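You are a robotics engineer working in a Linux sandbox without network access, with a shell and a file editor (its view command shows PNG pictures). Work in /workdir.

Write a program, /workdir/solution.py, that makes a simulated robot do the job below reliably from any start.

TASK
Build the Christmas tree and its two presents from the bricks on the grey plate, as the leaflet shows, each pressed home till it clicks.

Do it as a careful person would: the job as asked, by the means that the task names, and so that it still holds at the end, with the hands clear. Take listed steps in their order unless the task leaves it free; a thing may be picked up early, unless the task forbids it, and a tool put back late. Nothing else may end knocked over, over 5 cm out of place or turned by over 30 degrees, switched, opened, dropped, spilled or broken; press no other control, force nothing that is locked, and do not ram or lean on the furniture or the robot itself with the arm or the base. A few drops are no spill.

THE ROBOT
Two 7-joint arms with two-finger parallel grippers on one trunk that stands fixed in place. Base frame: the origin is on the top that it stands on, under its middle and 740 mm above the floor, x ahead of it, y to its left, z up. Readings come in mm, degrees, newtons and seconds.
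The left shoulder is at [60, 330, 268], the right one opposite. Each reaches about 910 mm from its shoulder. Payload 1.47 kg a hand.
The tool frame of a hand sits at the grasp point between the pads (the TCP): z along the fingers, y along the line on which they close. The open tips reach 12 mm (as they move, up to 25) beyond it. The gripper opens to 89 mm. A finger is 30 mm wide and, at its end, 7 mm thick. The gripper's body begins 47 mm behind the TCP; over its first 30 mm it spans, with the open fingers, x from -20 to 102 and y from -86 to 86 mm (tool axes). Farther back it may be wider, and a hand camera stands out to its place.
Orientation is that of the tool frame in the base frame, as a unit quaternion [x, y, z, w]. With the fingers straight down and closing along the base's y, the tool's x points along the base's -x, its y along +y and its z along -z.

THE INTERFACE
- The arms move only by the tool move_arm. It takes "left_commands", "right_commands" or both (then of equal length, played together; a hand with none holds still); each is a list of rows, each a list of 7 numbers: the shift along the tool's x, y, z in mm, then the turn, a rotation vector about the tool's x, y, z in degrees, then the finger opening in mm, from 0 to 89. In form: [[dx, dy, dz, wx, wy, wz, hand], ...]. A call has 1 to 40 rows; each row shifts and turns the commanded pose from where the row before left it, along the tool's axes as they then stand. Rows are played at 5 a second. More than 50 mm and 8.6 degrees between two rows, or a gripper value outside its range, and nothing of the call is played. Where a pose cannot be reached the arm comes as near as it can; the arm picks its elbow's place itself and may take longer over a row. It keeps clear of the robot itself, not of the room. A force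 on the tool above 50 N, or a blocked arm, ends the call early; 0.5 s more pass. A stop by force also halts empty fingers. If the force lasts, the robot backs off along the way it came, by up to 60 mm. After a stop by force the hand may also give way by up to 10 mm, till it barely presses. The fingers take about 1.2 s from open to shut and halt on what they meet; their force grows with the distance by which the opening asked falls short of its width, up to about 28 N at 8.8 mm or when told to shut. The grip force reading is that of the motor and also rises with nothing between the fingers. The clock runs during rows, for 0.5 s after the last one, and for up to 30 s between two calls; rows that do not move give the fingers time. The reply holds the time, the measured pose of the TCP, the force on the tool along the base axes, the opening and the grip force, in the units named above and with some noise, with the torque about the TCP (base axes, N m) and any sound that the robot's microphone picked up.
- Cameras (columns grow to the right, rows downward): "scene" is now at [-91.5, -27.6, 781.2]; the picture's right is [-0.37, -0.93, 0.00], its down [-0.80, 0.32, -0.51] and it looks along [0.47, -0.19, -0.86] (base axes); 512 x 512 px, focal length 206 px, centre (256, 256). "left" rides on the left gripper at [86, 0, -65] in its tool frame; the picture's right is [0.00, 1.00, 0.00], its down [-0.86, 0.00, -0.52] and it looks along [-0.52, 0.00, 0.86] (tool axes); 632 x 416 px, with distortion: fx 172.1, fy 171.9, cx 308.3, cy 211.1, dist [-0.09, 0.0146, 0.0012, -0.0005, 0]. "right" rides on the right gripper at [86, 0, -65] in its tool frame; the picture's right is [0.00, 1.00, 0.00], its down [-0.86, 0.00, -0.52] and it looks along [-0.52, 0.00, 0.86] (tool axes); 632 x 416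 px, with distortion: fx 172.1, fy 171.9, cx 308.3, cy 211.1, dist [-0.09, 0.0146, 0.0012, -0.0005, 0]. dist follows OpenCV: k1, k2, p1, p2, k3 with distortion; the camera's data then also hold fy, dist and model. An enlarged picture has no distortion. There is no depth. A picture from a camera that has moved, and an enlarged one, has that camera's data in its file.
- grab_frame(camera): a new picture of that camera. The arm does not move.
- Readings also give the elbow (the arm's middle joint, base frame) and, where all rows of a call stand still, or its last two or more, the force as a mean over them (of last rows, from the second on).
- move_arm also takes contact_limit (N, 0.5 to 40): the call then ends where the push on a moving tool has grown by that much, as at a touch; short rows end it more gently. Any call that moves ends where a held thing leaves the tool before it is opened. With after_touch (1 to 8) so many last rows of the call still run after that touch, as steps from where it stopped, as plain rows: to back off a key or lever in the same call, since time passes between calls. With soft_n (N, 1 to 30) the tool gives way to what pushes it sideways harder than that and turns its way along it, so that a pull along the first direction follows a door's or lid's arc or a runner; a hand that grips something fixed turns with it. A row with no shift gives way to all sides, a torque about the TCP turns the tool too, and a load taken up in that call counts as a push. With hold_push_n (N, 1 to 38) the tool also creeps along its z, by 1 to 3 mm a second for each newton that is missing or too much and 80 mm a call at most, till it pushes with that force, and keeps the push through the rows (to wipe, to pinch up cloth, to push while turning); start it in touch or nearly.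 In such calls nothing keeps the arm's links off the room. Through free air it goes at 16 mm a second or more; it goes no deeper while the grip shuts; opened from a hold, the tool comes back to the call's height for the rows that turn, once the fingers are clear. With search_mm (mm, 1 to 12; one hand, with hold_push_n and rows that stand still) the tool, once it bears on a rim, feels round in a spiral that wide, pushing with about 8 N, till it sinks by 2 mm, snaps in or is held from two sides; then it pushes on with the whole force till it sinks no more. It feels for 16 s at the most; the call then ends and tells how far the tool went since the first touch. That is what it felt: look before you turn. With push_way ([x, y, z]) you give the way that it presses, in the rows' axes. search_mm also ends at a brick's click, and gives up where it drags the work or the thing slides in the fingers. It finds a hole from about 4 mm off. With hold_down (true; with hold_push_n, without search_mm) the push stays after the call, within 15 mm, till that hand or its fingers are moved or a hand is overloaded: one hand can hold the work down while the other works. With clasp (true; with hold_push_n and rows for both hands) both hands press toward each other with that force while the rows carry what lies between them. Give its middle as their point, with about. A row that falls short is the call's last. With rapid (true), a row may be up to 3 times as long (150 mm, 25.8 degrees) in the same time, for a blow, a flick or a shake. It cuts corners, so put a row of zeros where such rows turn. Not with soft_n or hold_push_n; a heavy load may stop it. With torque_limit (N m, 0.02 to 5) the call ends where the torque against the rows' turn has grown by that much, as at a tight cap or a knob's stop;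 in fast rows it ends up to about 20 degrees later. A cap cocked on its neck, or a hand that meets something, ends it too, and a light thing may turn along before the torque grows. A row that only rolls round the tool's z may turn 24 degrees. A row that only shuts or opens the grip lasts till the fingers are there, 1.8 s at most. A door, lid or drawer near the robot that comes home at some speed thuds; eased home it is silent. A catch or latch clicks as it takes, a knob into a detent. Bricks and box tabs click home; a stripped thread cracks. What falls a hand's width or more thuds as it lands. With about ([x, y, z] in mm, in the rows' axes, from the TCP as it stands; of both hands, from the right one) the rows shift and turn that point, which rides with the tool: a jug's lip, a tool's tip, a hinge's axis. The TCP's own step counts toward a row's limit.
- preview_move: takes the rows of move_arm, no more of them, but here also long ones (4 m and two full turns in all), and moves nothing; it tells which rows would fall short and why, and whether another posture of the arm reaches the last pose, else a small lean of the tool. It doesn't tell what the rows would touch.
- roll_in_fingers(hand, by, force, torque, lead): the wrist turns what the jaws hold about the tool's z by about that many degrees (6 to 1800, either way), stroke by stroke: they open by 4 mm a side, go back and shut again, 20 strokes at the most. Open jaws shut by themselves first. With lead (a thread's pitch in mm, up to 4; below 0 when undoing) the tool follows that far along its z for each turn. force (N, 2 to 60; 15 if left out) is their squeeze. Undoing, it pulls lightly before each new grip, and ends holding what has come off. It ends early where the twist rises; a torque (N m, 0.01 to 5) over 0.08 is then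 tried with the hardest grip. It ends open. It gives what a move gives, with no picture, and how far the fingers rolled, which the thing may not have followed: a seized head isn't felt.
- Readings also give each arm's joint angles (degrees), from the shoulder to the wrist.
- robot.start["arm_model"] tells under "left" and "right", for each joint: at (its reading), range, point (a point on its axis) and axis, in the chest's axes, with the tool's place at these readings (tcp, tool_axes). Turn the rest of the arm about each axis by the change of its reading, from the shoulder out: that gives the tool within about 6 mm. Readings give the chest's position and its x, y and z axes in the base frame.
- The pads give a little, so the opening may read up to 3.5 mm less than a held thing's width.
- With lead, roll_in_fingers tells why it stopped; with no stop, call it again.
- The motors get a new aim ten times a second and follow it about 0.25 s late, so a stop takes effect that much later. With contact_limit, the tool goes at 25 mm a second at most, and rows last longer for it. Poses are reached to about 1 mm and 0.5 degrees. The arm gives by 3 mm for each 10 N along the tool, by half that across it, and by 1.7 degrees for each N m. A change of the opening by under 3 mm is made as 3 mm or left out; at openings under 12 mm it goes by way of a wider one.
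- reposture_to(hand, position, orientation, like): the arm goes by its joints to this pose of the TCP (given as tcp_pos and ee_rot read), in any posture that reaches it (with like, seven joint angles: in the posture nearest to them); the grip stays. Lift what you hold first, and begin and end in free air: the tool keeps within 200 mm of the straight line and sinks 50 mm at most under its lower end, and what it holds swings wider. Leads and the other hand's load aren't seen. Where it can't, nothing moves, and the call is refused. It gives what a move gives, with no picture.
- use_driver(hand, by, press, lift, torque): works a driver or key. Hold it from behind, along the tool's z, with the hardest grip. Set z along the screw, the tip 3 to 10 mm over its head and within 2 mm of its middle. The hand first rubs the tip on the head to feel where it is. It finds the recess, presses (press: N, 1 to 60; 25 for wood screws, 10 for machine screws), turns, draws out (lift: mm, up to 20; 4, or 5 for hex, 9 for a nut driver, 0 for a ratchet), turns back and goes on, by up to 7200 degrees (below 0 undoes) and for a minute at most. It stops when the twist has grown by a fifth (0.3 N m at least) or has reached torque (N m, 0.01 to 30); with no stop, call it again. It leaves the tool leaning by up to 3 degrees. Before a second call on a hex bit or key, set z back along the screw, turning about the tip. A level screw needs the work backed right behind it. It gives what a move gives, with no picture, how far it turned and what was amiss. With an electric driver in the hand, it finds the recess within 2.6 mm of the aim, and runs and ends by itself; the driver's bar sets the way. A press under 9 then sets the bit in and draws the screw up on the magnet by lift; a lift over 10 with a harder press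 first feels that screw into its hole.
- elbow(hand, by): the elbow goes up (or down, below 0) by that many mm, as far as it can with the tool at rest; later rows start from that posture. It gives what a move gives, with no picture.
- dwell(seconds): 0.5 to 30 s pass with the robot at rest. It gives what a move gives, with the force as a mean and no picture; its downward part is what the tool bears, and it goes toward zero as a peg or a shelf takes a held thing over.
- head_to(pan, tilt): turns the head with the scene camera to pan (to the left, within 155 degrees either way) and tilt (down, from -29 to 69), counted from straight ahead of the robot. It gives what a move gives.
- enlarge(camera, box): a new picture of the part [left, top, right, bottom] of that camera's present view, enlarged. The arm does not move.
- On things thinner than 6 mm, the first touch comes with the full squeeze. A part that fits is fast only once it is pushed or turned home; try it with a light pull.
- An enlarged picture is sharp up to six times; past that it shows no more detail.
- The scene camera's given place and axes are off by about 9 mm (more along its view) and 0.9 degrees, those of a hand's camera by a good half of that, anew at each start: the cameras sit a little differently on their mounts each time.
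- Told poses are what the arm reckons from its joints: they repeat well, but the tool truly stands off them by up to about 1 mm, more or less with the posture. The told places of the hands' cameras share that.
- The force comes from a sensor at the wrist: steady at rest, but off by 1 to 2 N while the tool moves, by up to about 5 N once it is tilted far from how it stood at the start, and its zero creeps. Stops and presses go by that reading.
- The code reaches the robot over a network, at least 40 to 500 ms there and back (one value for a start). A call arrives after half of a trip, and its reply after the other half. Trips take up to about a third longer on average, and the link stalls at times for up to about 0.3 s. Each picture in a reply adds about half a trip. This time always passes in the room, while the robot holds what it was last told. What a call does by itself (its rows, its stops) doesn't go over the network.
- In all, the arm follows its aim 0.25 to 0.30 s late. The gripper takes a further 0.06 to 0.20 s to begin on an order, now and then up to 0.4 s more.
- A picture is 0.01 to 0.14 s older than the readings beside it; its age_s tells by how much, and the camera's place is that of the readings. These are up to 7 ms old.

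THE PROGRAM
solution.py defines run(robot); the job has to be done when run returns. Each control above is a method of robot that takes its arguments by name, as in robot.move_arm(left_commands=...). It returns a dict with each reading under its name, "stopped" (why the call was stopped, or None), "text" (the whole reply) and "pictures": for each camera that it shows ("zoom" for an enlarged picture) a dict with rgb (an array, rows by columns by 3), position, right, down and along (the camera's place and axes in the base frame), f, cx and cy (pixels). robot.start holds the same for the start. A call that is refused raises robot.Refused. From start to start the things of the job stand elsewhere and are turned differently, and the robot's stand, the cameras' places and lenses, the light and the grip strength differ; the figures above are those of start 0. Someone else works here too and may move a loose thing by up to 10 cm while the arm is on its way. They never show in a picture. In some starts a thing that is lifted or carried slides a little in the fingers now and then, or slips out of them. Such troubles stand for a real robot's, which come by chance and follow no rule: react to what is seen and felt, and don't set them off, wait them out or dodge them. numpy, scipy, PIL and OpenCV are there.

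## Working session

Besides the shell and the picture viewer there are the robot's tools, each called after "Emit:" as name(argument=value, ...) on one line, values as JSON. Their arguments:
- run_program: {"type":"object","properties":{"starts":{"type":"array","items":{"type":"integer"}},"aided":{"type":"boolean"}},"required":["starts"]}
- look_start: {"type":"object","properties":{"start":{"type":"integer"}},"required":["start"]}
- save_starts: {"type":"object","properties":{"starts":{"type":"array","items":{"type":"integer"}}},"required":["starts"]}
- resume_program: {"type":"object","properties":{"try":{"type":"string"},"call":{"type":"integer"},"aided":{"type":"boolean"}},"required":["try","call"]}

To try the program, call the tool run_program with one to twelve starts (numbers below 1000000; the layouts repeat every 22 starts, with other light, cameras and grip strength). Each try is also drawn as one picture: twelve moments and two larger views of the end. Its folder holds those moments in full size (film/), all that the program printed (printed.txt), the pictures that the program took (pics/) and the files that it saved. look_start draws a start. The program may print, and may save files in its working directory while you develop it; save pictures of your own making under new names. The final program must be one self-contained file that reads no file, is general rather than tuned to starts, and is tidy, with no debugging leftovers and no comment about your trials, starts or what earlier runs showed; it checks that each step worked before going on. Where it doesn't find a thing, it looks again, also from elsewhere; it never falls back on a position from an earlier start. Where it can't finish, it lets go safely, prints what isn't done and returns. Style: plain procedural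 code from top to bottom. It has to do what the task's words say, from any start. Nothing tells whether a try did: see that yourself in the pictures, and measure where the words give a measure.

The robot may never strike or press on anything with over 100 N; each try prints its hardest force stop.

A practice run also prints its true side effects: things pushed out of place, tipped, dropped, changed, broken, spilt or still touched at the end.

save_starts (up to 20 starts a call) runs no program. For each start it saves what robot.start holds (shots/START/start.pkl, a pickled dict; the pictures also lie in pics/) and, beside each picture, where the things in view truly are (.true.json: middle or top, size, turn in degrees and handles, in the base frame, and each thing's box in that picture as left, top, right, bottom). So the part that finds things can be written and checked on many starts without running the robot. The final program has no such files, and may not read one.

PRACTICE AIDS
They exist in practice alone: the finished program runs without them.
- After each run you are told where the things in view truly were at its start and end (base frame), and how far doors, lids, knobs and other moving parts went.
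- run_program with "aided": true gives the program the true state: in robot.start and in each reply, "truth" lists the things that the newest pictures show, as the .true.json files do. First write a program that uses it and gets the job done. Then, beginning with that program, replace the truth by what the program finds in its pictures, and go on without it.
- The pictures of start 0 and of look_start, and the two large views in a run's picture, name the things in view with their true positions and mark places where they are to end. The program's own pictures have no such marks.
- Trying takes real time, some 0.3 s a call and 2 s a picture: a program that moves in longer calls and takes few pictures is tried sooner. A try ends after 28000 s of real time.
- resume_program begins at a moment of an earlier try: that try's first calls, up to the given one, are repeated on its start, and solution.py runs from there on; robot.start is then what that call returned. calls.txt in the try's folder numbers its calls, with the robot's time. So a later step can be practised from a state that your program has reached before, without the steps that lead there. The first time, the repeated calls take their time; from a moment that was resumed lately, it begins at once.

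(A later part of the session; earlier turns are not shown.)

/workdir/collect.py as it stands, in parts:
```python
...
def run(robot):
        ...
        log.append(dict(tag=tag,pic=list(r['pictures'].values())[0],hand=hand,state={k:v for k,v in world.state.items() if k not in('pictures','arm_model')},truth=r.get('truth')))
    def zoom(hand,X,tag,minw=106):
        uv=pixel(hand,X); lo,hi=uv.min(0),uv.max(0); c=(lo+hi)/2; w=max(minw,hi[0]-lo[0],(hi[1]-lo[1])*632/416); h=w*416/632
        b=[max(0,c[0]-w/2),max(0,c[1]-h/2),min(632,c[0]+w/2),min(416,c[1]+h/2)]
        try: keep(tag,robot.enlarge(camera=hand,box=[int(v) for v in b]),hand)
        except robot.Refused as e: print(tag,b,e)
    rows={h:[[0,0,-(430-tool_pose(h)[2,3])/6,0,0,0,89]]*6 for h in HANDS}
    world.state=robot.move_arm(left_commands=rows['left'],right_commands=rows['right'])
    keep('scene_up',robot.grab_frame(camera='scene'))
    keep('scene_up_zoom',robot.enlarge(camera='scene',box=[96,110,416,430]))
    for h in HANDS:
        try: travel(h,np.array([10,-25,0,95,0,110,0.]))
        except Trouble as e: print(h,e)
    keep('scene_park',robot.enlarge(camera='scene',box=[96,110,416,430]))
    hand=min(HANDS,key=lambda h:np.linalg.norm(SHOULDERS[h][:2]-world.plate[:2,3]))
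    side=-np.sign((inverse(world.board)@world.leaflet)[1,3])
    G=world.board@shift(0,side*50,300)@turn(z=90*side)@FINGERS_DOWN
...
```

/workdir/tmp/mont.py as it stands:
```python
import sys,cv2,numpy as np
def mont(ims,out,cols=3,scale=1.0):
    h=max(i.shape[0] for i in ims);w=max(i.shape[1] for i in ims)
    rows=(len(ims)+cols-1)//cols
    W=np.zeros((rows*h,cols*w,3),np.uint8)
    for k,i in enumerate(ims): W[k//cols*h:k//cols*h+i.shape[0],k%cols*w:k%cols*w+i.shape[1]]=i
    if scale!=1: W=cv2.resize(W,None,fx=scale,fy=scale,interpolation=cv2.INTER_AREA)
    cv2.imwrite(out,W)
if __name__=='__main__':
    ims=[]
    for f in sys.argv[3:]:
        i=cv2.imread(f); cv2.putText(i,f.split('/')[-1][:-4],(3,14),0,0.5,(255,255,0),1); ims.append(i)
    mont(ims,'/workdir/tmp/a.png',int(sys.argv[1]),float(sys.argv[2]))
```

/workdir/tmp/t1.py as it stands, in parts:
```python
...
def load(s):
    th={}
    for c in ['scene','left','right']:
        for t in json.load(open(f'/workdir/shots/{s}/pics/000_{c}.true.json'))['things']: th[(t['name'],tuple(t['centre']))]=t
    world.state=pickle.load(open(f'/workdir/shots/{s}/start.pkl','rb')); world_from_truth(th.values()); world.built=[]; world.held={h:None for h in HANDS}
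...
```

Emit:
run_program(starts=[4,5,6,7,8,9,10,11], aided=true)

```text
start 4: the program ran to its end; ended at 31 s after 29 calls; force stops 0; side effects: none; picture: runs/011_start4/film.png
truly, at the start (base frame, mm): grey base plate middle [482.0, -206.0, 15.0], turned 0.0 degrees; red two-by-four brick middle [106.0, -229.0, 12.0], turned 171.0 degrees; green two-by-six brick middle [649.0, -271.0, 22.0], turned 1.0 degrees; orange two-by-two brick middle [329.0, -106.0, 22.0], turned -122.0 degrees; green two-by-two sloped brick middle [252.0, -242.0, 22.0], turned -13.0 degrees; green two-by-two sloped brick middle [256.0, -322.0, 22.0], turned -9.0 degrees; green two-by-four brick middle [645.0, -342.0, 22.0], turned 49.0 degrees; green two-by-two sloped brick middle [615.0, -198.0, 22.0], turned -3.0 degrees; green two-by-two sloped brick middle [613.0, -131.0, 22.0], turned -178.0 degrees; green two-by-two brick middle [196.0, -298.0, 22.0], turned -180.0 degrees; yellow round brick middle [127.0, -177.0, 12.0], turned -84.0 degrees; blue two-by-two brick middle [765.0, -365.0, 17.0], turned 35.0 degrees; red two-by-two brick middle [321.0, -277.0, 22.0], turned 86.0 degrees; brick tree leaflet middle [458.0, 112.0, 133.0], turned 14.0 degrees; brick board middle [480.0, -205.0, 5.0], turned 0.0 degrees
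truly, at the end (base frame, mm): grey base plate middle [482.0, -206.0, 15.0], turned 0.0 degrees; red two-by-four brick middle [106.0, -229.0, 12.0], turned 171.0 degrees; green two-by-six brick middle [649.0, -271.0, 22.0], turned 1.0 degrees; orange two-by-two brick middle [329.0, -106.0, 22.0], turned -122.0 degrees; green two-by-two sloped brick middle [252.0, -242.0, 22.0], turned -13.0 degrees; green two-by-two sloped brick middle [256.0, -322.0, 22.0], turned -9.0 degrees; green two-by-four brick middle [645.0, -342.0, 22.0], turned 49.0 degrees; green two-by-two sloped brick middle [615.0, -198.0, 22.0], turned -3.0 degrees; green two-by-two sloped brick middle [613.0, -131.0, 22.0], turned -178.0 degrees; green two-by-two brick middle [196.0, -298.0, 22.0], turned -180.0 degrees; yellow round brick middle [127.0, -177.0, 12.0], turned -84.0 degrees; blue two-by-two brick middle [765.0, -365.0, 17.0], turned 35.0 degrees; red two-by-two brick middle [321.0, -277.0, 22.0], turned 86.0 degrees; brick board middle [480.0, -205.0, 5.0], turned 0.0 degrees; brick tree leaflet middle [458.0, 112.0, 133.0], turned 14.0 degrees
[[ 10.12 -10.16   0.   115.99   0.    74.17 100.12]] [ True]

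start 5: the program ran to its end; ended at 32 s after 29 calls; force stops 0; side effects: none; picture: runs/011_start5/film.png
truly, at the start (base frame, mm): grey base plate middle [482.0, -206.0, 15.0], turned 0.0 degrees; red two-by-four brick middle [209.0, -309.0, 22.0], turned -96.0 degrees; green two-by-six brick middle [692.0, -364.0, 18.0], turned 169.0 degrees; orange two-by-two brick middle [306.0, -134.0, 22.0], turned 178.0 degrees; green two-by-two sloped brick middle [383.0, -276.0, 22.0], turned -157.0 degrees; green two-by-two sloped brick middle [243.0, -124.0, 22.0], turned -29.0 degrees; green two-by-four brick middle [699.0, -202.0, 22.0], turned -2.0 degrees; green two-by-two sloped brick middle [615.0, -198.0, 22.0], turned -3.0 degrees; green two-by-two sloped brick middle [613.0, -131.0, 22.0], turned -178.0 degrees; green two-by-two brick middle [130.0, -64.0, 12.0], turned -87.0 degrees; yellow round brick middle [112.0, -167.0, 12.0], turned 88.0 degrees; blue two-by-two brick middle [670.0, -296.0, 22.0], turned -71.0 degrees; red two-by-two brick middle [280.0, -252.0, 22.0], turned 63.0 degrees; brick tree leaflet middle [472.0, 98.0, 133.0], turned -11.0 degrees; brick board middle [480.0, -205.0, 5.0], turned 0.0 degrees
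truly, at the end (base frame, mm): grey base plate middle [482.0, -206.0, 15.0], turned 0.0 degrees; red two-by-four brick middle [209.0, -309.0, 22.0], turned -96.0 degrees; green two-by-six brick middle [692.0, -364.0, 18.0], turned 169.0 degrees; orange two-by-two brick middle [306.0, -134.0, 22.0], turned 178.0 degrees; green two-by-two sloped brick middle [383.0, -276.0, 22.0], turned -157.0 degrees; green two-by-two sloped brick middle [243.0, -124.0, 22.0], turned -29.0 degrees; green two-by-four brick middle [699.0, -202.0, 22.0], turned -2.0 degrees; green two-by-two sloped brick middle [615.0, -198.0, 22.0], turned -3.0 degrees; green two-by-two sloped brick middle [613.0, -131.0, 22.0], turned -178.0 degrees; green two-by-two brick middle [130.0, -64.0, 12.0], turned -87.0 degrees; yellow round brick middle [112.0, -167.0, 12.0], turned 88.0 degrees; blue two-by-two brick middle [670.0, -296.0, 22.0], turned -71.0 degrees; red two-by-two brick middle [280.0, -252.0, 22.0], turned 63.0 degrees; brick board middle [480.0, -205.0, 5.0], turned 0.0 degrees; brick tree leaflet middle [472.0, 98.0, 133.0], turned -11.0 degrees
[[ 10.12 -10.16   0.   115.99   0.    74.17 100.12]] [ True]

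start 6: the program ran to its end; ended at 23 s after 29 calls; force stops 0; side effects: none; picture: runs/011_start6/film.png
truly, at the start (base frame, mm): grey base plate middle [518.0, 206.0, 15.0], turned 180.0 degrees; red two-by-four brick middle [902.0, 242.0, 12.0], turned -165.0 degrees; green two-by-six brick middle [351.0, 271.0, 22.0], turned -179.0 degrees; orange two-by-two brick middle [669.0, 94.0, 22.0], turned 69.0 degrees; green two-by-two sloped brick middle [732.0, 194.0, 22.0], turned -116.0 degrees; green two-by-two sloped brick middle [735.0, 133.0, 22.0], turned 2.0 degrees; green two-by-four brick middle [312.0, 340.0, 22.0], turned -121.0 degrees; green two-by-two sloped brick middle [385.0, 198.0, 22.0], turned 177.0 degrees; green two-by-two sloped brick middle [387.0, 131.0, 22.0], turned 2.0 degrees; green two-by-two brick middle [825.0, 208.0, 22.0], turned 53.0 degrees; yellow round brick middle [768.0, 332.0, 22.0], turned 22.0 degrees; blue two-by-two brick middle [218.0, 243.0, 22.0], turned 42.0 degrees; red two-by-two brick middle [639.0, 210.0, 22.0], turned 6.0 degrees; brick tree leaflet middle [634.0, -103.0, 133.0], turned -180.0 degrees; brick board middle [520.0, 205.0, 5.0], turned 180.0 degrees
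truly, at the end (base frame, mm): grey base plate middle [518.0, 206.0, 15.0], turned 180.0 degrees; red two-by-four brick middle [902.0, 242.0, 12.0], turned -165.0 degrees; green two-by-six brick middle [351.0, 271.0, 22.0], turned -179.0 degrees; orange two-by-two brick middle [669.0, 94.0, 22.0], turned 69.0 degrees; green two-by-two sloped brick middle [732.0, 194.0, 22.0], turned -116.0 degrees; green two-by-two sloped brick middle [735.0, 133.0, 22.0], turned 2.0 degrees; green two-by-four brick middle [312.0, 340.0, 22.0], turned -121.0 degrees; green two-by-two sloped brick middle [385.0, 198.0, 22.0], turned 177.0 degrees; green two-by-two sloped brick middle [387.0, 131.0, 22.0], turned 2.0 degrees; green two-by-two brick middle [825.0, 208.0, 22.0], turned 53.0 degrees; yellow round brick middle [768.0, 332.0, 22.0], turned 22.0 degrees; blue two-by-two brick middle [218.0, 243.0, 22.0], turned 42.0 degrees; red two-by-two brick middle [639.0, 210.0, 22.0], turned 6.0 degrees; brick board middle [520.0, 205.0, 5.0], turned 180.0 degrees; brick tree leaflet middle [634.0, -103.0, 133.0], turned -180.0 degrees
[[  9.26  -2.57  -0.   107.98  -0.    74.6   99.26]] [ True]

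start 7: the program ran to its end; ended at 23 s after 29 calls; force stops 0; side effects: none; picture: runs/011_start7/film.png
truly, at the start (base frame, mm): grey base plate middle [482.0, -206.0, 15.0], turned 0.0 degrees; red two-by-four brick middle [217.0, -332.0, 22.0], turned -178.0 degrees; green two-by-six brick middle [649.0, -271.0, 22.0], turned 1.0 degrees; orange two-by-two brick middle [333.0, -134.0, 22.0], turned 176.0 degrees; green two-by-two sloped brick middle [369.0, -223.0, 22.0], turned 152.0 degrees; green two-by-two sloped brick middle [265.0, -133.0, 22.0], turned -178.0 degrees; green two-by-four brick middle [750.0, -346.0, 22.0], turned 164.0 degrees; green two-by-two sloped brick middle [615.0, -198.0, 22.0], turned -3.0 degrees; green two-by-two sloped brick middle [613.0, -131.0, 22.0], turned -178.0 degrees; green two-by-two brick middle [171.0, -207.0, 22.0], turned 87.0 degrees; yellow round brick middle [121.0, -161.0, 12.0], turned 178.0 degrees; blue two-by-two brick middle [669.0, -339.0, 22.0], turned -64.0 degrees; red two-by-two brick middle [306.0, -267.0, 22.0], turned 93.0 degrees; brick tree leaflet middle [379.0, 119.0, 133.0], turned -8.0 degrees; brick board middle [480.0, -205.0, 5.0], turned 0.0 degrees
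truly, at the end (base frame, mm): grey base plate middle [482.0, -206.0, 15.0], turned 0.0 degrees; red two-by-four brick middle [217.0, -332.0, 22.0], turned -178.0 degrees; green two-by-six brick middle [649.0, -271.0, 22.0], turned 1.0 degrees; orange two-by-two brick middle [333.0, -134.0, 22.0], turned 176.0 degrees; green two-by-two sloped brick middle [369.0, -223.0, 22.0], turned 152.0 degrees; green two-by-two sloped brick middle [265.0, -133.0, 22.0], turned -178.0 degrees; green two-by-four brick middle [750.0, -346.0, 22.0], turned 164.0 degrees; green two-by-two sloped brick middle [615.0, -198.0, 22.0], turned -3.0 degrees; green two-by-two sloped brick middle [613.0, -131.0, 22.0], turned -178.0 degrees; green two-by-two brick middle [171.0, -207.0, 22.0], turned 87.0 degrees; yellow round brick middle [121.0, -161.0, 12.0], turned 178.0 degrees; blue two-by-two brick middle [669.0, -339.0, 22.0], turned -64.0 degrees; red two-by-two brick middle [306.0, -267.0, 22.0], turned 93.0 degrees; brick board middle [480.0, -205.0, 5.0], turned 0.0 degrees; brick tree leaflet middle [379.0, 119.0, 133.0], turned -8.0 degrees
[[ 10.12 -10.16   0.   115.99   0.    74.17 100.12]] [ True]

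start 8: the program ran to its end; ended at 24 s after 29 calls; force stops 0; side effects: none; picture: runs/011_start8/film.png
truly, at the start (base frame, mm): grey base plate middle [516.0, 204.0, 15.0], turned 180.0 degrees; red two-by-four brick middle [903.0, 224.0, 12.0], turned -140.0 degrees; green two-by-six brick middle [334.0, 322.0, 22.0], turned 4.0 degrees; orange two-by-two brick middle [667.0, 47.0, 18.0], turned -129.0 degrees; green two-by-two sloped brick middle [622.0, 287.0, 22.0], turned 43.0 degrees; green two-by-two sloped brick middle [733.0, 131.0, 22.0], turned 2.0 degrees; green two-by-four brick middle [239.0, 365.0, 16.0], turned -5.0 degrees; green two-by-two sloped brick middle [383.0, 196.0, 22.0], turned 177.0 degrees; green two-by-two sloped brick middle [386.0, 129.0, 22.0], turned 2.0 degrees; green two-by-two brick middle [771.0, 291.0, 22.0], turned -102.0 degrees; yellow round brick middle [798.0, 167.0, 22.0], turned -58.0 degrees; blue two-by-two brick middle [235.0, 300.0, 22.0], turned -38.0 degrees; red two-by-two brick middle [710.0, 271.0, 22.0], turned 32.0 degrees; brick tree leaflet middle [483.0, -103.0, 133.0], turned -179.0 degrees; brick board middle [518.0, 203.0, 5.0], turned 180.0 degrees
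truly, at the end (base frame, mm): grey base plate middle [516.0, 204.0, 15.0], turned 180.0 degrees; red two-by-four brick middle [903.0, 224.0, 12.0], turned -140.0 degrees; green two-by-six brick middle [334.0, 322.0, 22.0], turned 4.0 degrees; orange two-by-two brick middle [667.0, 47.0, 18.0], turned -129.0 degrees; green two-by-two sloped brick middle [622.0, 287.0, 22.0], turned 43.0 degrees; green two-by-two sloped brick middle [733.0, 131.0, 22.0], turned 2.0 degrees; green two-by-four brick middle [239.0, 365.0, 16.0], turned -5.0 degrees; green two-by-two sloped brick middle [383.0, 196.0, 22.0], turned 177.0 degrees; green two-by-two sloped brick middle [386.0, 129.0, 22.0], turned 2.0 degrees; green two-by-two brick middle [771.0, 291.0, 22.0], turned -102.0 degrees; yellow round brick middle [798.0, 167.0, 22.0], turned -58.0 degrees; blue two-by-two brick middle [235.0, 300.0, 22.0], turned -38.0 degrees; red two-by-two brick middle [710.0, 271.0, 22.0], turned 32.0 degrees; brick board middle [518.0, 203.0, 5.0], turned 180.0 degrees; brick tree leaflet middle [483.0, -103.0, 133.0], turned -179.0 degrees
[[  9.54  -2.89   0.   108.33  -0.    74.56  99.54]] [ True]

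start 9: the program ran to its end; ended at 25 s after 29 calls; force stops 0; side effects: none; picture: runs/011_start9/film.png
truly, at the start (base frame, mm): grey base plate middle [418.0, -310.0, 15.0], turned -60.0 degrees; red two-by-four brick middle [170.0, -174.0, 22.0], turned 73.0 degrees; green two-by-six brick middle [639.0, -356.0, 20.0], turned -164.0 degrees; orange two-by-two brick middle [333.0, -135.0, 22.0], turned 176.0 degrees; green two-by-two sloped brick middle [347.0, -181.0, 22.0], turned 86.0 degrees; green two-by-two sloped brick middle [265.0, -133.0, 22.0], turned -178.0 degrees; green two-by-four brick middle [778.0, -178.0, 22.0], turned 49.0 degrees; green two-by-two sloped brick middle [615.0, -198.0, 22.0], turned -3.0 degrees; green two-by-two sloped brick middle [613.0, -131.0, 22.0], turned -178.0 degrees; green two-by-two brick middle [104.0, -195.0, 12.0], turned 50.0 degrees; yellow round brick middle [186.0, -285.0, 22.0], turned -170.0 degrees; blue two-by-two brick middle [784.0, -322.0, 22.0], turned -93.0 degrees; red two-by-two brick middle [287.0, -264.0, 22.0], turned 41.0 degrees; brick tree leaflet middle [381.0, 100.0, 133.0], turned 7.0 degrees; brick board middle [480.0, -205.0, 5.0], turned 0.0 degrees
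truly, at the end (base frame, mm): grey base plate middle [418.0, -310.0, 15.0], turned -60.0 degrees; red two-by-four brick middle [170.0, -174.0, 22.0], turned 73.0 degrees; green two-by-six brick middle [639.0, -356.0, 20.0], turned -164.0 degrees; orange two-by-two brick middle [333.0, -135.0, 22.0], turned 176.0 degrees; green two-by-two sloped brick middle [347.0, -181.0, 22.0], turned 86.0 degrees; green two-by-two sloped brick middle [265.0, -133.0, 22.0], turned -178.0 degrees; green two-by-four brick middle [778.0, -178.0, 22.0], turned 49.0 degrees; green two-by-two sloped brick middle [615.0, -198.0, 22.0], turned -3.0 degrees; green two-by-two sloped brick middle [613.0, -131.0, 22.0], turned -178.0 degrees; green two-by-two brick middle [104.0, -195.0, 12.0], turned 50.0 degrees; yellow round brick middle [186.0, -285.0, 22.0], turned -170.0 degrees; blue two-by-two brick middle [784.0, -322.0, 22.0], turned -93.0 degrees; red two-by-two brick middle [287.0, -264.0, 22.0], turned 41.0 degrees; brick board middle [480.0, -205.0, 5.0], turned 0.0 degrees; brick tree leaflet middle [381.0, 100.0, 133.0], turned 7.0 degrees
[[ 10.12 -10.16   0.   115.99   0.    74.17 100.12]] [ True]

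start 10: the program ran to its end; ended at 32 s after 29 calls; force stops 0; side effects: none; picture: runs/011_start10/film.png
truly, at the start (base frame, mm): grey base plate middle [482.0, -206.0, 15.0], turned 0.0 degrees; red two-by-four brick middle [193.0, -275.0, 22.0], turned 86.0 degrees; green two-by-six brick middle [652.0, -301.0, 22.0], turned -175.0 degrees; orange two-by-two brick middle [330.0, -34.0, 12.0], turned 45.0 degrees; green two-by-two sloped brick middle [363.0, -202.0, 22.0], turned -126.0 degrees; green two-by-two sloped brick middle [268.0, -145.0, 22.0], turned 97.0 degrees; green two-by-four brick middle [699.0, -202.0, 22.0], turned -2.0 degrees; green two-by-two sloped brick middle [615.0, -198.0, 22.0], turned -3.0 degrees; green two-by-two sloped brick middle [613.0, -131.0, 22.0], turned -178.0 degrees; green two-by-two brick middle [140.0, -130.0, 19.0], turned 123.0 degrees; yellow round brick middle [116.0, -188.0, 12.0], turned -117.0 degrees; blue two-by-two brick middle [780.0, -177.0, 22.0], turned -72.0 degrees; red two-by-two brick middle [356.0, -268.0, 22.0], turned 54.0 degrees; brick tree leaflet middle [504.0, 112.0, 133.0], turned 2.0 degrees; brick board middle [480.0, -205.0, 5.0], turned 0.0 degrees
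truly, at the end (base frame, mm): grey base plate middle [482.0, -206.0, 15.0], turned 0.0 degrees; red two-by-four brick middle [193.0, -275.0, 22.0], turned 86.0 degrees; green two-by-six brick middle [652.0, -301.0, 22.0], turned -175.0 degrees; orange two-by-two brick middle [330.0, -34.0, 12.0], turned 45.0 degrees; green two-by-two sloped brick middle [363.0, -202.0, 22.0], turned -126.0 degrees; green two-by-two sloped brick middle [268.0, -145.0, 22.0], turned 97.0 degrees; green two-by-four brick middle [699.0, -202.0, 22.0], turned -2.0 degrees; green two-by-two sloped brick middle [615.0, -198.0, 22.0], turned -3.0 degrees; green two-by-two sloped brick middle [613.0, -131.0, 22.0], turned -178.0 degrees; green two-by-two brick middle [140.0, -130.0, 19.0], turned 123.0 degrees; yellow round brick middle [116.0, -188.0, 12.0], turned -117.0 degrees; blue two-by-two brick middle [780.0, -177.0, 22.0], turned -72.0 degrees; red two-by-two brick middle [356.0, -268.0, 22.0], turned 54.0 degrees; brick board middle [480.0, -205.0, 5.0], turned 0.0 degrees; brick tree leaflet middle [504.0, 112.0, 133.0], turned 2.0 degrees
[[ 10.12 -10.16   0.   115.99   0.    74.17 100.12]] [ True]

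start 11: the program ran to its end; ended at 25 s after 29 calls; force stops 0; side effects: none; picture: runs/011_start11/film.png
truly, at the start (base frame, mm): grey base plate middle [482.0, -206.0, 15.0], turned 0.0 degrees; red two-by-four brick middle [189.0, -146.0, 22.0], turned -138.0 degrees; green two-by-six brick middle [649.0, -271.0, 22.0], turned 1.0 degrees; orange two-by-two brick middle [288.0, -167.0, 22.0], turned 137.0 degrees; green two-by-two sloped brick middle [366.0, -274.0, 22.0], turned 166.0 degrees; green two-by-two sloped brick middle [332.0, -65.0, 22.0], turned 17.0 degrees; green two-by-four brick middle [776.0, -206.0, 22.0], turned -111.0 degrees; green two-by-two sloped brick middle [615.0, -198.0, 22.0], turned -3.0 degrees; green two-by-two sloped brick middle [613.0, -131.0, 22.0], turned -178.0 degrees; green two-by-two brick middle [158.0, -270.0, 22.0], turned -38.0 degrees; yellow round brick middle [112.0, -172.0, 12.0], turned 136.0 degrees; blue two-by-two brick middle [734.0, -319.0, 22.0], turned 128.0 degrees; red two-by-two brick middle [269.0, -292.0, 22.0], turned -17.0 degrees; brick tree leaflet middle [514.0, 122.0, 133.0], turned 2.0 degrees; brick board middle [480.0, -205.0, 5.0], turned 0.0 degrees
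truly, at the end (base frame, mm): grey base plate middle [482.0, -206.0, 15.0], turned 0.0 degrees; red two-by-four brick middle [189.0, -146.0, 22.0], turned -138.0 degrees; green two-by-six brick middle [649.0, -271.0, 22.0], turned 1.0 degrees; orange two-by-two brick middle [288.0, -167.0, 22.0], turned 137.0 degrees; green two-by-two sloped brick middle [366.0, -274.0, 22.0], turned 166.0 degrees; green two-by-two sloped brick middle [332.0, -65.0, 22.0], turned 17.0 degrees; green two-by-four brick middle [776.0, -206.0, 22.0], turned -111.0 degrees; green two-by-two sloped brick middle [615.0, -198.0, 22.0], turned -3.0 degrees; green two-by-two sloped brick middle [613.0, -131.0, 22.0], turned -178.0 degrees; green two-by-two brick middle [158.0, -270.0, 22.0], turned -38.0 degrees; yellow round brick middle [112.0, -172.0, 12.0], turned 136.0 degrees; red two-by-two brick middle [269.0, -292.0, 22.0], turned -17.0 degrees; brick board middle [480.0, -205.0, 5.0], turned 0.0 degrees; brick tree leaflet middle [514.0, 122.0, 133.0], turned 2.0 degrees
[[ 10.12 -10.16   0.   115.99   0.    74.17 100.12]] [ True]
```

Emit:
run_program(starts=[12,13,14,15,16,17,18,19,20,21], aided=true)

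```text
start 12: the program ran to its end; ended at 32 s after 29 calls; force stops 0; side effects: none; picture: runs/012_start12/film.png
truly, at the start (base frame, mm): grey base plate middle [435.0, -219.0, 15.0], turned 174.0 degrees; red two-by-four brick middle [505.0, -429.0, 22.0], turned 18.0 degrees; green two-by-six brick middle [625.0, 127.0, 22.0], turned -92.0 degrees; orange two-by-two brick middle [628.0, -303.0, 22.0], turned 0.0 degrees; green two-by-two sloped brick middle [559.0, -133.0, 22.0], turned 68.0 degrees; green two-by-two sloped brick middle [433.0, -335.0, 22.0], turned -88.0 degrees; green two-by-four brick middle [503.0, 174.0, 22.0], turned 161.0 degrees; green two-by-two sloped brick middle [498.0, 15.0, 22.0], turned 87.0 degrees; green two-by-two sloped brick middle [431.0, 13.0, 22.0], turned -88.0 degrees; green two-by-two brick middle [582.0, -425.0, 22.0], turned 51.0 degrees; yellow round brick middle [588.0, -487.0, 12.0], turned 176.0 degrees; blue two-by-two brick middle [596.0, 47.0, 22.0], turned 9.0 degrees; red two-by-two brick middle [561.0, -240.0, 22.0], turned 72.0 degrees; brick board middle [505.0, -120.0, 5.0], turned 90.0 degrees; brick tree leaflet middle [196.0, -23.0, 133.0], turned 92.0 degrees
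truly, at the end (base frame, mm): grey base plate middle [435.0, -219.0, 15.0], turned 174.0 degrees; red two-by-four brick middle [505.0, -429.0, 22.0], turned 18.0 degrees; green two-by-six brick middle [625.0, 127.0, 22.0], turned -92.0 degrees; orange two-by-two brick middle [628.0, -303.0, 22.0], turned 0.0 degrees; green two-by-two sloped brick middle [559.0, -133.0, 22.0], turned 68.0 degrees; green two-by-two sloped brick middle [433.0, -335.0, 22.0], turned -88.0 degrees; green two-by-four brick middle [503.0, 174.0, 22.0], turned 161.0 degrees; green two-by-two sloped brick middle [498.0, 15.0, 22.0], turned 87.0 degrees; green two-by-two sloped brick middle [431.0, 13.0, 22.0], turned -88.0 degrees; green two-by-two brick middle [582.0, -425.0, 22.0], turned 51.0 degrees; yellow round brick middle [588.0, -487.0, 12.0], turned 176.0 degrees; blue two-by-two brick middle [596.0, 47.0, 22.0], turned 9.0 degrees; red two-by-two brick middle [561.0, -240.0, 22.0], turned 72.0 degrees; brick board middle [505.0, -120.0, 5.0], turned 90.0 degrees; brick tree leaflet middle [196.0, -23.0, 133.0], turned 92.0 degrees
[[22.99 11.64  0.   90.71 -0.   77.64 22.99]] [ True]

start 13: the program ran to its end; ended at 28 s after 29 calls; force stops 0; side effects: none; picture: runs/012_start13/film.png
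truly, at the start (base frame, mm): grey base plate middle [587.0, 123.0, 15.0], turned -95.0 degrees; red two-by-four brick middle [780.0, 321.0, 22.0], turned 40.0 degrees; green two-by-six brick middle [337.0, 253.0, 22.0], turned -175.0 degrees; orange two-by-two brick middle [682.0, 147.0, 22.0], turned -87.0 degrees; green two-by-two sloped brick middle [677.0, 237.0, 22.0], turned -179.0 degrees; green two-by-two sloped brick middle [731.0, 145.0, 22.0], turned 7.0 degrees; green two-by-four brick middle [312.0, 343.0, 18.0], turned 164.0 degrees; green two-by-two sloped brick middle [376.0, 183.0, 22.0], turned -178.0 degrees; green two-by-two sloped brick middle [384.0, 117.0, 22.0], turned 6.0 degrees; green two-by-two brick middle [903.0, 206.0, 12.0], turned 21.0 degrees; yellow round brick middle [895.0, 288.0, 12.0], turned 29.0 degrees; blue two-by-two brick middle [235.0, 306.0, 22.0], turned 24.0 degrees; red two-by-two brick middle [620.0, 239.0, 22.0], turned -18.0 degrees; brick tree leaflet middle [487.0, -105.0, 133.0], turned 180.0 degrees; brick board middle [511.0, 201.0, 5.0], turned -176.0 degrees
truly, at the end (base frame, mm): grey base plate middle [587.0, 123.0, 15.0], turned -95.0 degrees; red two-by-four brick middle [780.0, 321.0, 22.0], turned 40.0 degrees; green two-by-six brick middle [337.0, 253.0, 22.0], turned -175.0 degrees; orange two-by-two brick middle [682.0, 147.0, 22.0], turned -87.0 degrees; green two-by-two sloped brick middle [677.0, 237.0, 22.0], turned -179.0 degrees; green two-by-two sloped brick middle [731.0, 145.0, 22.0], turned 7.0 degrees; green two-by-four brick middle [312.0, 343.0, 18.0], turned 164.0 degrees; green two-by-two sloped brick middle [376.0, 183.0, 22.0], turned -178.0 degrees; green two-by-two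 sloped brick middle [384.0, 117.0, 22.0], turned 6.0 degrees; green two-by-two brick middle [903.0, 206.0, 12.0], turned 21.0 degrees; yellow round brick middle [895.0, 288.0, 12.0], turned 29.0 degrees; blue two-by-two brick middle [235.0, 306.0, 22.0], turned 24.0 degrees; red two-by-two brick middle [620.0, 239.0, 22.0], turned -18.0 degrees; brick board middle [511.0, 201.0, 5.0], turned -176.0 degrees; brick tree leaflet middle [487.0, -105.0, 133.0], turned 180.0 degrees
[[ 10.03  -4.81  -0.   110.43  -0.    74.38 104.03]] [ True]

start 14: the program ran to its end; ended at 23 s after 29 calls; force stops 0; side effects: none; picture: runs/012_start14/film.png
truly, at the start (base frame, mm): grey base plate middle [506.0, 82.0, 15.0], turned 90.0 degrees; red two-by-four brick middle [566.0, -290.0, 12.0], turned -75.0 degrees; green two-by-six brick middle [661.0, 309.0, 19.0], turned 66.0 degrees; orange two-by-two brick middle [467.0, -69.0, 22.0], turned -119.0 degrees; green two-by-two sloped brick middle [588.0, -57.0, 22.0], turned 64.0 degrees; green two-by-two sloped brick middle [632.0, -146.0, 22.0], turned -46.0 degrees; green two-by-four brick middle [445.0, 367.0, 22.0], turned 178.0 degrees; green two-by-two sloped brick middle [498.0, 215.0, 22.0], turned 87.0 degrees; green two-by-two sloped brick middle [431.0, 213.0, 22.0], turned -88.0 degrees; green two-by-two brick middle [472.0, -206.0, 22.0], turned -1.0 degrees; yellow round brick middle [504.0, -291.0, 12.0], turned -14.0 degrees; blue two-by-two brick middle [572.0, 349.0, 22.0], turned -87.0 degrees; red two-by-two brick middle [531.0, -14.0, 22.0], turned 94.0 degrees; brick board middle [505.0, 80.0, 5.0], turned 90.0 degrees; brick tree leaflet middle [182.0, -13.0, 133.0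], turned 91.0 degrees
truly, at the end (base frame, mm): grey base plate middle [506.0, 82.0, 15.0], turned 90.0 degrees; red two-by-four brick middle [566.0, -290.0, 12.0], turned -75.0 degrees; green two-by-six brick middle [661.0, 309.0, 19.0], turned 66.0 degrees; orange two-by-two brick middle [467.0, -69.0, 22.0], turned -119.0 degrees; green two-by-two sloped brick middle [588.0, -57.0, 22.0], turned 64.0 degrees; green two-by-two sloped brick middle [632.0, -146.0, 22.0], turned -46.0 degrees; green two-by-four brick middle [445.0, 367.0, 22.0], turned 178.0 degrees; green two-by-two sloped brick middle [498.0, 215.0, 22.0], turned 87.0 degrees; green two-by-two sloped brick middle [431.0, 213.0, 22.0], turned -88.0 degrees; green two-by-two brick middle [472.0, -206.0, 22.0], turned -1.0 degrees; yellow round brick middle [504.0, -291.0, 12.0], turned -14.0 degrees; blue two-by-two brick middle [572.0, 349.0, 22.0], turned -87.0 degrees; red two-by-two brick middle [531.0, -14.0, 22.0], turned 94.0 degrees; brick board middle [505.0, 80.0, 5.0], turned 90.0 degrees; brick tree leaflet middle [182.0, -13.0, 133.0], turned 91.0 degrees
[[26.8  15.21  0.   85.94  0.   78.85 26.8 ]] [ True]

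start 15: the program ran to its end; ended at 26 s after 29 calls; force stops 0; side effects: none; picture: runs/012_start15/film.png
truly, at the start (base frame, mm): grey base plate middle [518.0, 206.0, 15.0], turned 180.0 degrees; red two-by-four brick middle [864.0, 151.0, 17.0], turned 93.0 degrees; green two-by-six brick middle [351.0, 271.0, 22.0], turned -179.0 degrees; orange two-by-two brick middle [667.0, 134.0, 22.0], turned -4.0 degrees; green two-by-two sloped brick middle [662.0, 281.0, 22.0], turned -68.0 degrees; green two-by-two sloped brick middle [723.0, 169.0, 22.0], turned 174.0 degrees; green two-by-four brick middle [301.0, 202.0, 22.0], turned 178.0 degrees; green two-by-two sloped brick middle [385.0, 198.0, 22.0], turned 177.0 degrees; green two-by-two sloped brick middle [387.0, 131.0, 22.0], turned 2.0 degrees; green two-by-two brick middle [897.0, 253.0, 12.0], turned 40.0 degrees; yellow round brick middle [768.0, 245.0, 22.0], turned -23.0 degrees; blue two-by-two brick middle [319.0, 357.0, 19.0], turned 13.0 degrees; red two-by-two brick middle [620.0, 214.0, 22.0], turned 150.0 degrees; brick tree leaflet middle [558.0, -104.0, 133.0], turned -171.0 degrees; brick board middle [520.0, 205.0, 5.0], turned -180.0 degrees
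truly, at the end (base frame, mm): grey base plate middle [518.0, 206.0, 15.0], turned 180.0 degrees; red two-by-four brick middle [864.0, 151.0, 17.0], turned 93.0 degrees; green two-by-six brick middle [351.0, 271.0, 22.0], turned -179.0 degrees; orange two-by-two brick middle [667.0, 134.0, 22.0], turned -4.0 degrees; green two-by-two sloped brick middle [662.0, 281.0, 22.0], turned -68.0 degrees; green two-by-two sloped brick middle [723.0, 169.0, 22.0], turned 174.0 degrees; green two-by-four brick middle [301.0, 202.0, 22.0], turned 178.0 degrees; green two-by-two sloped brick middle [385.0, 198.0, 22.0], turned 177.0 degrees; green two-by-two sloped brick middle [387.0, 131.0, 22.0], turned 2.0 degrees; green two-by-two brick middle [897.0, 253.0, 12.0], turned 40.0 degrees; yellow round brick middle [768.0, 245.0, 22.0], turned -23.0 degrees; blue two-by-two brick middle [319.0, 357.0, 19.0], turned 13.0 degrees; red two-by-two brick middle [620.0, 214.0, 22.0], turned 150.0 degrees; brick board middle [520.0, 205.0, 5.0], turned -180.0 degrees; brick tree leaflet middle [558.0, -104.0, 133.0], turned -171.0 degrees
[[  9.26  -2.57  -0.   107.98  -0.    74.6   99.26]] [ True]

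start 16: the program ran to its end; ended at 28 s after 29 calls; force stops 0; side effects: none; picture: runs/012_start16/film.png
truly, at the start (base frame, mm): grey base plate middle [506.0, 82.0, 15.0], turned 90.0 degrees; red two-by-four brick middle [514.0, -237.0, 22.0], turned -91.0 degrees; green two-by-six brick middle [634.0, 261.0, 22.0], turned 103.0 degrees; orange two-by-two brick middle [461.0, -105.0, 22.0], turned -30.0 degrees; green two-by-two sloped brick middle [548.0, -22.0, 22.0], turned -16.0 degrees; green two-by-two sloped brick middle [625.0, -147.0, 22.0], turned 55.0 degrees; green two-by-four brick middle [660.0, 364.0, 19.0], turned -142.0 degrees; green two-by-two sloped brick middle [498.0, 215.0, 22.0], turned 87.0 degrees; green two-by-two sloped brick middle [431.0, 213.0, 22.0], turned -88.0 degrees; green two-by-two brick middle [619.0, -282.0, 12.0], turned -146.0 degrees; yellow round brick middle [453.0, -225.0, 22.0], turned 27.0 degrees; blue two-by-two brick middle [460.0, 371.0, 22.0], turned -109.0 degrees; red two-by-two brick middle [527.0, -124.0, 22.0], turned -103.0 degrees; brick tree leaflet middle [194.0, -17.0, 133.0], turned 99.0 degrees; brick board middle [505.0, 80.0, 5.0], turned 90.0 degrees
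truly, at the end (base frame, mm): grey base plate middle [506.0, 82.0, 15.0], turned 90.0 degrees; red two-by-four brick middle [514.0, -237.0, 22.0], turned -91.0 degrees; green two-by-six brick middle [634.0, 261.0, 22.0], turned 103.0 degrees; orange two-by-two brick middle [461.0, -105.0, 22.0], turned -30.0 degrees; green two-by-two sloped brick middle [548.0, -22.0, 22.0], turned -16.0 degrees; green two-by-two sloped brick middle [625.0, -147.0, 22.0], turned 55.0 degrees; green two-by-four brick middle [660.0, 364.0, 19.0], turned -142.0 degrees; green two-by-two sloped brick middle [498.0, 215.0, 22.0], turned 87.0 degrees; green two-by-two sloped brick middle [431.0, 213.0, 22.0], turned -88.0 degrees; green two-by-two brick middle [619.0, -282.0, 12.0], turned -146.0 degrees; yellow round brick middle [453.0, -225.0, 22.0], turned 27.0 degrees; blue two-by-two brick middle [460.0, 371.0, 22.0], turned -109.0 degrees; red two-by-two brick middle [527.0, -124.0, 22.0], turned -103.0 degrees; brick board middle [505.0, 80.0, 5.0], turned 90.0 degrees; brick tree leaflet middle [194.0, -17.0, 133.0], turned 99.0 degrees
[[26.8  15.21  0.   85.94  0.   78.85 26.8 ]] [ True]

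start 17: the program ran to its end; ended at 24 s after 29 calls; force stops 0; side effects: none; picture: runs/012_start17/film.png
truly, at the start (base frame, mm): grey base plate middle [482.0, -206.0, 15.0], turned 0.0 degrees; red two-by-four brick middle [182.0, -203.0, 22.0], turned 168.0 degrees; green two-by-six brick middle [649.0, -271.0, 22.0], turned 1.0 degrees; orange two-by-two brick middle [298.0, -159.0, 22.0], turned -152.0 degrees; green two-by-two sloped brick middle [345.0, -267.0, 22.0], turned -7.0 degrees; green two-by-two sloped brick middle [233.0, -124.0, 22.0], turned 177.0 degrees; green two-by-four brick middle [699.0, -202.0, 22.0], turned -2.0 degrees; green two-by-two sloped brick middle [615.0, -198.0, 22.0], turned -3.0 degrees; green two-by-two sloped brick middle [613.0, -131.0, 22.0], turned -178.0 degrees; green two-by-two brick middle [116.0, -216.0, 12.0], turned 6.0 degrees; yellow round brick middle [124.0, -139.0, 12.0], turned 103.0 degrees; blue two-by-two brick middle [677.0, -373.0, 12.0], turned -76.0 degrees; red two-by-two brick middle [445.0, -299.0, 22.0], turned -175.0 degrees; brick tree leaflet middle [578.0, 121.0, 133.0], turned -7.0 degrees; brick board middle [480.0, -205.0, 5.0], turned 0.0 degrees
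truly, at the end (base frame, mm): grey base plate middle [482.0, -206.0, 15.0], turned 0.0 degrees; red two-by-four brick middle [182.0, -203.0, 22.0], turned 168.0 degrees; green two-by-six brick middle [649.0, -271.0, 22.0], turned 1.0 degrees; orange two-by-two brick middle [298.0, -159.0, 22.0], turned -152.0 degrees; green two-by-two sloped brick middle [345.0, -267.0, 22.0], turned -7.0 degrees; green two-by-two sloped brick middle [233.0, -124.0, 22.0], turned 177.0 degrees; green two-by-four brick middle [699.0, -202.0, 22.0], turned -2.0 degrees; green two-by-two sloped brick middle [615.0, -198.0, 22.0], turned -3.0 degrees; green two-by-two sloped brick middle [613.0, -131.0, 22.0], turned -178.0 degrees; green two-by-two brick middle [116.0, -216.0, 12.0], turned 6.0 degrees; yellow round brick middle [124.0, -139.0, 12.0], turned 103.0 degrees; blue two-by-two brick middle [677.0, -373.0, 12.0], turned -76.0 degrees; red two-by-two brick middle [445.0, -299.0, 22.0], turned -175.0 degrees; brick board middle [480.0, -205.0, 5.0], turned 0.0 degrees; brick tree leaflet middle [578.0, 121.0, 133.0], turned -7.0 degrees
[[ 10.12 -10.16   0.   115.99   0.    74.17 100.12]] [ True]

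start 18: the program ran to its end; ended at 25 s after 29 calls; force stops 0; side effects: none; picture: runs/012_start18/film.png
truly, at the start (base frame, mm): grey base plate middle [482.0, -206.0, 15.0], turned 0.0 degrees; red two-by-four brick middle [156.0, -128.0, 22.0], turned 94.0 degrees; green two-by-six brick middle [688.0, -326.0, 22.0], turned -10.0 degrees; orange two-by-two brick middle [315.0, -325.0, 22.0], turned -102.0 degrees; green two-by-two sloped brick middle [328.0, -213.0, 22.0], turned -64.0 degrees; green two-by-two sloped brick middle [265.0, -133.0, 22.0], turned -178.0 degrees; green two-by-four brick middle [699.0, -202.0, 22.0], turned -2.0 degrees; green two-by-two sloped brick middle [615.0, -198.0, 22.0], turned -3.0 degrees; green two-by-two sloped brick middle [613.0, -131.0, 22.0], turned -178.0 degrees; green two-by-two brick middle [131.0, -231.0, 17.0], turned -52.0 degrees; yellow round brick middle [190.0, -275.0, 22.0], turned 73.0 degrees; blue two-by-two brick middle [773.0, -278.0, 22.0], turned -158.0 degrees; red two-by-two brick middle [270.0, -236.0, 22.0], turned -79.0 degrees; brick tree leaflet middle [538.0, 107.0, 133.0], turned 7.0 degrees; brick board middle [480.0, -205.0, 5.0], turned 0.0 degrees
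truly, at the end (base frame, mm): grey base plate middle [482.0, -206.0, 15.0], turned 0.0 degrees; red two-by-four brick middle [156.0, -128.0, 22.0], turned 94.0 degrees; green two-by-six brick middle [688.0, -326.0, 22.0], turned -10.0 degrees; orange two-by-two brick middle [315.0, -325.0, 22.0], turned -102.0 degrees; green two-by-two sloped brick middle [328.0, -213.0, 22.0], turned -64.0 degrees; green two-by-two sloped brick middle [265.0, -133.0, 22.0], turned -178.0 degrees; green two-by-four brick middle [699.0, -202.0, 22.0], turned -2.0 degrees; green two-by-two sloped brick middle [615.0, -198.0, 22.0], turned -3.0 degrees; green two-by-two sloped brick middle [613.0, -131.0, 22.0], turned -178.0 degrees; green two-by-two brick middle [131.0, -231.0, 17.0], turned -52.0 degrees; yellow round brick middle [190.0, -275.0, 22.0], turned 73.0 degrees; blue two-by-two brick middle [773.0, -278.0, 22.0], turned -158.0 degrees; red two-by-two brick middle [270.0, -236.0, 22.0], turned -79.0 degrees; brick board middle [480.0, -205.0, 5.0], turned 0.0 degrees; brick tree leaflet middle [538.0, 107.0, 133.0], turned 7.0 degrees
[[ 10.12 -10.16   0.   115.99   0.    74.17 100.12]] [ True]

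start 19: the program ran to its end; ended at 29 s after 29 calls; force stops 0; side effects: none; picture: runs/012_start19/film.png
truly, at the start (base frame, mm): grey base plate middle [506.0, 82.0, 15.0], turned 90.0 degrees; red two-by-four brick middle [466.0, -205.0, 22.0], turned 14.0 degrees; green two-by-six brick middle [571.0, 249.0, 22.0], turned 91.0 degrees; orange two-by-two brick middle [434.0, -67.0, 22.0], turned -94.0 degrees; green two-by-two sloped brick middle [542.0, -67.0, 22.0], turned -135.0 degrees; green two-by-two sloped brick middle [602.0, -131.0, 22.0], turned 174.0 degrees; green two-by-four brick middle [669.0, 266.0, 12.0], turned 98.0 degrees; green two-by-two sloped brick middle [498.0, 215.0, 22.0], turned 87.0 degrees; green two-by-two sloped brick middle [431.0, 213.0, 22.0], turned -88.0 degrees; green two-by-two brick middle [539.0, -271.0, 16.0], turned 76.0 degrees; yellow round brick middle [396.0, -272.0, 12.0], turned 48.0 degrees; blue two-by-two brick middle [514.0, 368.0, 22.0], turned -105.0 degrees; red two-by-two brick middle [552.0, -141.0, 22.0], turned 5.0 degrees; brick tree leaflet middle [198.0, 16.0, 133.0], turned 82.0 degrees; brick board middle [505.0, 80.0, 5.0], turned 90.0 degrees
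truly, at the end (base frame, mm): grey base plate middle [506.0, 82.0, 15.0], turned 90.0 degrees; red two-by-four brick middle [466.0, -205.0, 22.0], turned 14.0 degrees; green two-by-six brick middle [571.0, 249.0, 22.0], turned 91.0 degrees; orange two-by-two brick middle [434.0, -67.0, 22.0], turned -94.0 degrees; green two-by-two sloped brick middle [542.0, -67.0, 22.0], turned -135.0 degrees; green two-by-two sloped brick middle [602.0, -131.0, 22.0], turned 174.0 degrees; green two-by-four brick middle [669.0, 266.0, 12.0], turned 98.0 degrees; green two-by-two sloped brick middle [498.0, 215.0, 22.0], turned 87.0 degrees; green two-by-two sloped brick middle [431.0, 213.0, 22.0], turned -88.0 degrees; green two-by-two brick middle [539.0, -271.0, 16.0], turned 76.0 degrees; yellow round brick middle [396.0, -272.0, 12.0], turned 48.0 degrees; blue two-by-two brick middle [514.0, 368.0, 22.0], turned -105.0 degrees; red two-by-two brick middle [552.0, -141.0, 22.0], turned 5.0 degrees; brick board middle [505.0, 80.0, 5.0], turned 90.0 degrees; brick tree leaflet middle [198.0, 16.0, 133.0], turned 82.0 degrees
[[26.8  15.21  0.   85.94  0.   78.85 26.8 ]] [ True]

start 20: the program ran to its end; ended at 25 s after 29 calls; force stops 0; side effects: none; picture: runs/012_start20/film.png
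truly, at the start (base frame, mm): grey base plate middle [518.0, 206.0, 15.0], turned 180.0 degrees; red two-by-four brick middle [829.0, 324.0, 22.0], turned -70.0 degrees; green two-by-six brick middle [358.0, 351.0, 21.0], turned -50.0 degrees; orange two-by-two brick middle [670.0, 69.0, 22.0], turned -170.0 degrees; green two-by-two sloped brick middle [616.0, 291.0, 22.0], turned 97.0 degrees; green two-by-two sloped brick middle [735.0, 133.0, 22.0], turned 2.0 degrees; green two-by-four brick middle [237.0, 186.0, 22.0], turned 61.0 degrees; green two-by-two sloped brick middle [385.0, 198.0, 22.0], turned 177.0 degrees; green two-by-two sloped brick middle [387.0, 131.0, 22.0], turned 2.0 degrees; green two-by-two brick middle [876.0, 120.0, 12.0], turned 85.0 degrees; yellow round brick middle [770.0, 249.0, 22.0], turned 98.0 degrees; blue two-by-two brick middle [257.0, 303.0, 22.0], turned -113.0 degrees; red two-by-two brick middle [697.0, 208.0, 22.0], turned -104.0 degrees; brick tree leaflet middle [490.0, -105.0, 133.0], turned -175.0 degrees; brick board middle [520.0, 205.0, 5.0], turned -180.0 degrees
truly, at the end (base frame, mm): grey base plate middle [518.0, 206.0, 15.0], turned 180.0 degrees; red two-by-four brick middle [829.0, 324.0, 22.0], turned -70.0 degrees; green two-by-six brick middle [358.0, 351.0, 21.0], turned -50.0 degrees; orange two-by-two brick middle [670.0, 69.0, 22.0], turned -170.0 degrees; green two-by-two sloped brick middle [616.0, 291.0, 22.0], turned 97.0 degrees; green two-by-two sloped brick middle [735.0, 133.0, 22.0], turned 2.0 degrees; green two-by-four brick middle [237.0, 186.0, 22.0], turned 61.0 degrees; green two-by-two sloped brick middle [385.0, 198.0, 22.0], turned 177.0 degrees; green two-by-two sloped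 brick middle [387.0, 131.0, 22.0], turned 2.0 degrees; green two-by-two brick middle [876.0, 120.0, 12.0], turned 85.0 degrees; yellow round brick middle [770.0, 249.0, 22.0], turned 98.0 degrees; blue two-by-two brick middle [257.0, 303.0, 22.0], turned -113.0 degrees; red two-by-two brick middle [697.0, 208.0, 22.0], turned -104.0 degrees; brick board middle [520.0, 205.0, 5.0], turned -180.0 degrees; brick tree leaflet middle [490.0, -105.0, 133.0], turned -175.0 degrees
[[  9.26  -2.57  -0.   107.98  -0.    74.6   99.26]] [ True]

start 21: the program ran to its end; ended at 25 s after 29 calls; force stops 0; side effects: none; picture: runs/012_start21/film.png
truly, at the start (base frame, mm): grey base plate middle [482.0, -206.0, 15.0], turned 0.0 degrees; red two-by-four brick middle [121.0, -126.0, 17.0], turned -27.0 degrees; green two-by-six brick middle [649.0, -271.0, 22.0], turned 1.0 degrees; orange two-by-two brick middle [333.0, -46.0, 17.0], turned -128.0 degrees; green two-by-two sloped brick middle [252.0, -287.0, 22.0], turned 79.0 degrees; green two-by-two sloped brick middle [265.0, -133.0, 22.0], turned -178.0 degrees; green two-by-four brick middle [699.0, -202.0, 22.0], turned -2.0 degrees; green two-by-two sloped brick middle [615.0, -198.0, 22.0], turned -3.0 degrees; green two-by-two sloped brick middle [613.0, -131.0, 22.0], turned -178.0 degrees; green two-by-two brick middle [183.0, -325.0, 22.0], turned -127.0 degrees; yellow round brick middle [233.0, -200.0, 22.0], turned 148.0 degrees; blue two-by-two brick middle [663.0, -360.0, 18.0], turned -70.0 degrees; red two-by-two brick middle [363.0, -238.0, 22.0], turned 153.0 degrees; brick tree leaflet middle [414.0, 115.0, 133.0], turned 2.0 degrees; brick board middle [480.0, -205.0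, 5.0], turned 0.0 degrees
truly, at the end (base frame, mm): grey base plate middle [482.0, -206.0, 15.0], turned 0.0 degrees; red two-by-four brick middle [121.0, -126.0, 17.0], turned -27.0 degrees; green two-by-six brick middle [649.0, -271.0, 22.0], turned 1.0 degrees; orange two-by-two brick middle [333.0, -46.0, 17.0], turned -128.0 degrees; green two-by-two sloped brick middle [252.0, -287.0, 22.0], turned 79.0 degrees; green two-by-two sloped brick middle [265.0, -133.0, 22.0], turned -178.0 degrees; green two-by-four brick middle [699.0, -202.0, 22.0], turned -2.0 degrees; green two-by-two sloped brick middle [615.0, -198.0, 22.0], turned -3.0 degrees; green two-by-two sloped brick middle [613.0, -131.0, 22.0], turned -178.0 degrees; green two-by-two brick middle [183.0, -325.0, 22.0], turned -127.0 degrees; yellow round brick middle [233.0, -200.0, 22.0], turned 148.0 degrees; blue two-by-two brick middle [663.0, -360.0, 18.0], turned -70.0 degrees; red two-by-two brick middle [363.0, -238.0, 22.0], turned 153.0 degrees; brick board middle [480.0, -205.0, 5.0], turned 0.0 degrees; brick tree leaflet middle [414.0, 115.0, 133.0], turned 2.0 degrees
[[ 10.12 -10.16   0.   115.99   0.    74.17 100.12]] [ True]
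```

```bash
cd /workdir && mkdir -p data && for s in $(seq 0 21); do cp runs/01[012]_start$s/data.pkl data/$s.pkl; done; du -sh data; cat > tmp/dl.py <<'E'
import sys,pickle,cv2,numpy as np
sys.path.insert(0,'/workdir'); sys.path.insert(0,'/workdir/tmp')
from mont import mont
def D(s): return pickle.load(open(f'/workdir/data/{s}.pkl','rb'))
def bgr(p): return np.ascontiguousarray(p['rgb'][:,:,::-1])
def tag(d,t): return [e for e in d['log'] if e['tag']==t]
E
python3 - <<'E'
import sys; sys.path.insert(0,'/workdir/tmp')
from dl import *
ims=[]
for s in [0,2,3,5,9,12,13,16,20]:
    d=D(s); i=bgr(tag(d,'scene_up')[0]['pic']); cv2.putText(i,str(s),(3,14),0,0.5,(255,255,0),1); ims.append(i)
mont(ims,'/workdir/tmp/a.png',3,1)
print({k:(v if k!='rgb' else v.shape) for k,v in tag(d,'scene_up')[0]['pic'].items()})
print({k:(v if k!='rgb' else v.shape) for k,v in tag(d,'wide')[0]['pic'].items()})
print({k:(v if k!='rgb' else v.shape) for k,v in tag(d,'brick')[0]['pic'].items()})
E
```

```text
415M	data
{'position': array([-82.7,  20.6, 787.8]), 'right': array([ 0.2575, -0.9663,  0.    ]), 'down': array([-0.787 , -0.2098, -0.5803]), 'along': array([ 0.5607,  0.1494, -0.8144]), 'f': 209.8, 'cx': 256.0, 'cy': 256.0, 'age_s': 0.032, 'rgb': (512, 512, 3)}
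{'position': array([521.2, 341. , 364.1]), 'right': array([ 1.    ,  0.0014, -0.005 ]), 'down': array([ 0.0038, -0.8562,  0.5166]), 'along': array([-0.0035, -0.5166, -0.8562]), 'f': 172.1, 'cx': 308.3, 'cy': 211.1, 'fy': 171.9, 'dist': array([-0.09  ,  0.0146,  0.0012, -0.0005,  0.    ]), 'model': 'radial', 'age_s': 0.051, 'rgb': (416, 632, 3)}
{'position': array([521.2, 341. , 364.4]), 'right': array([ 1.e+00,  2.e-04, -4.e-03]), 'down': array([ 0.0022, -0.8561,  0.5167]), 'along': array([-0.0033, -0.5167, -0.8561]), 'f': 801.9, 'cx': -499.3, 'cy': 648.5, 'age_s': 0.037, 'rgb': (415, 632, 3)}
```

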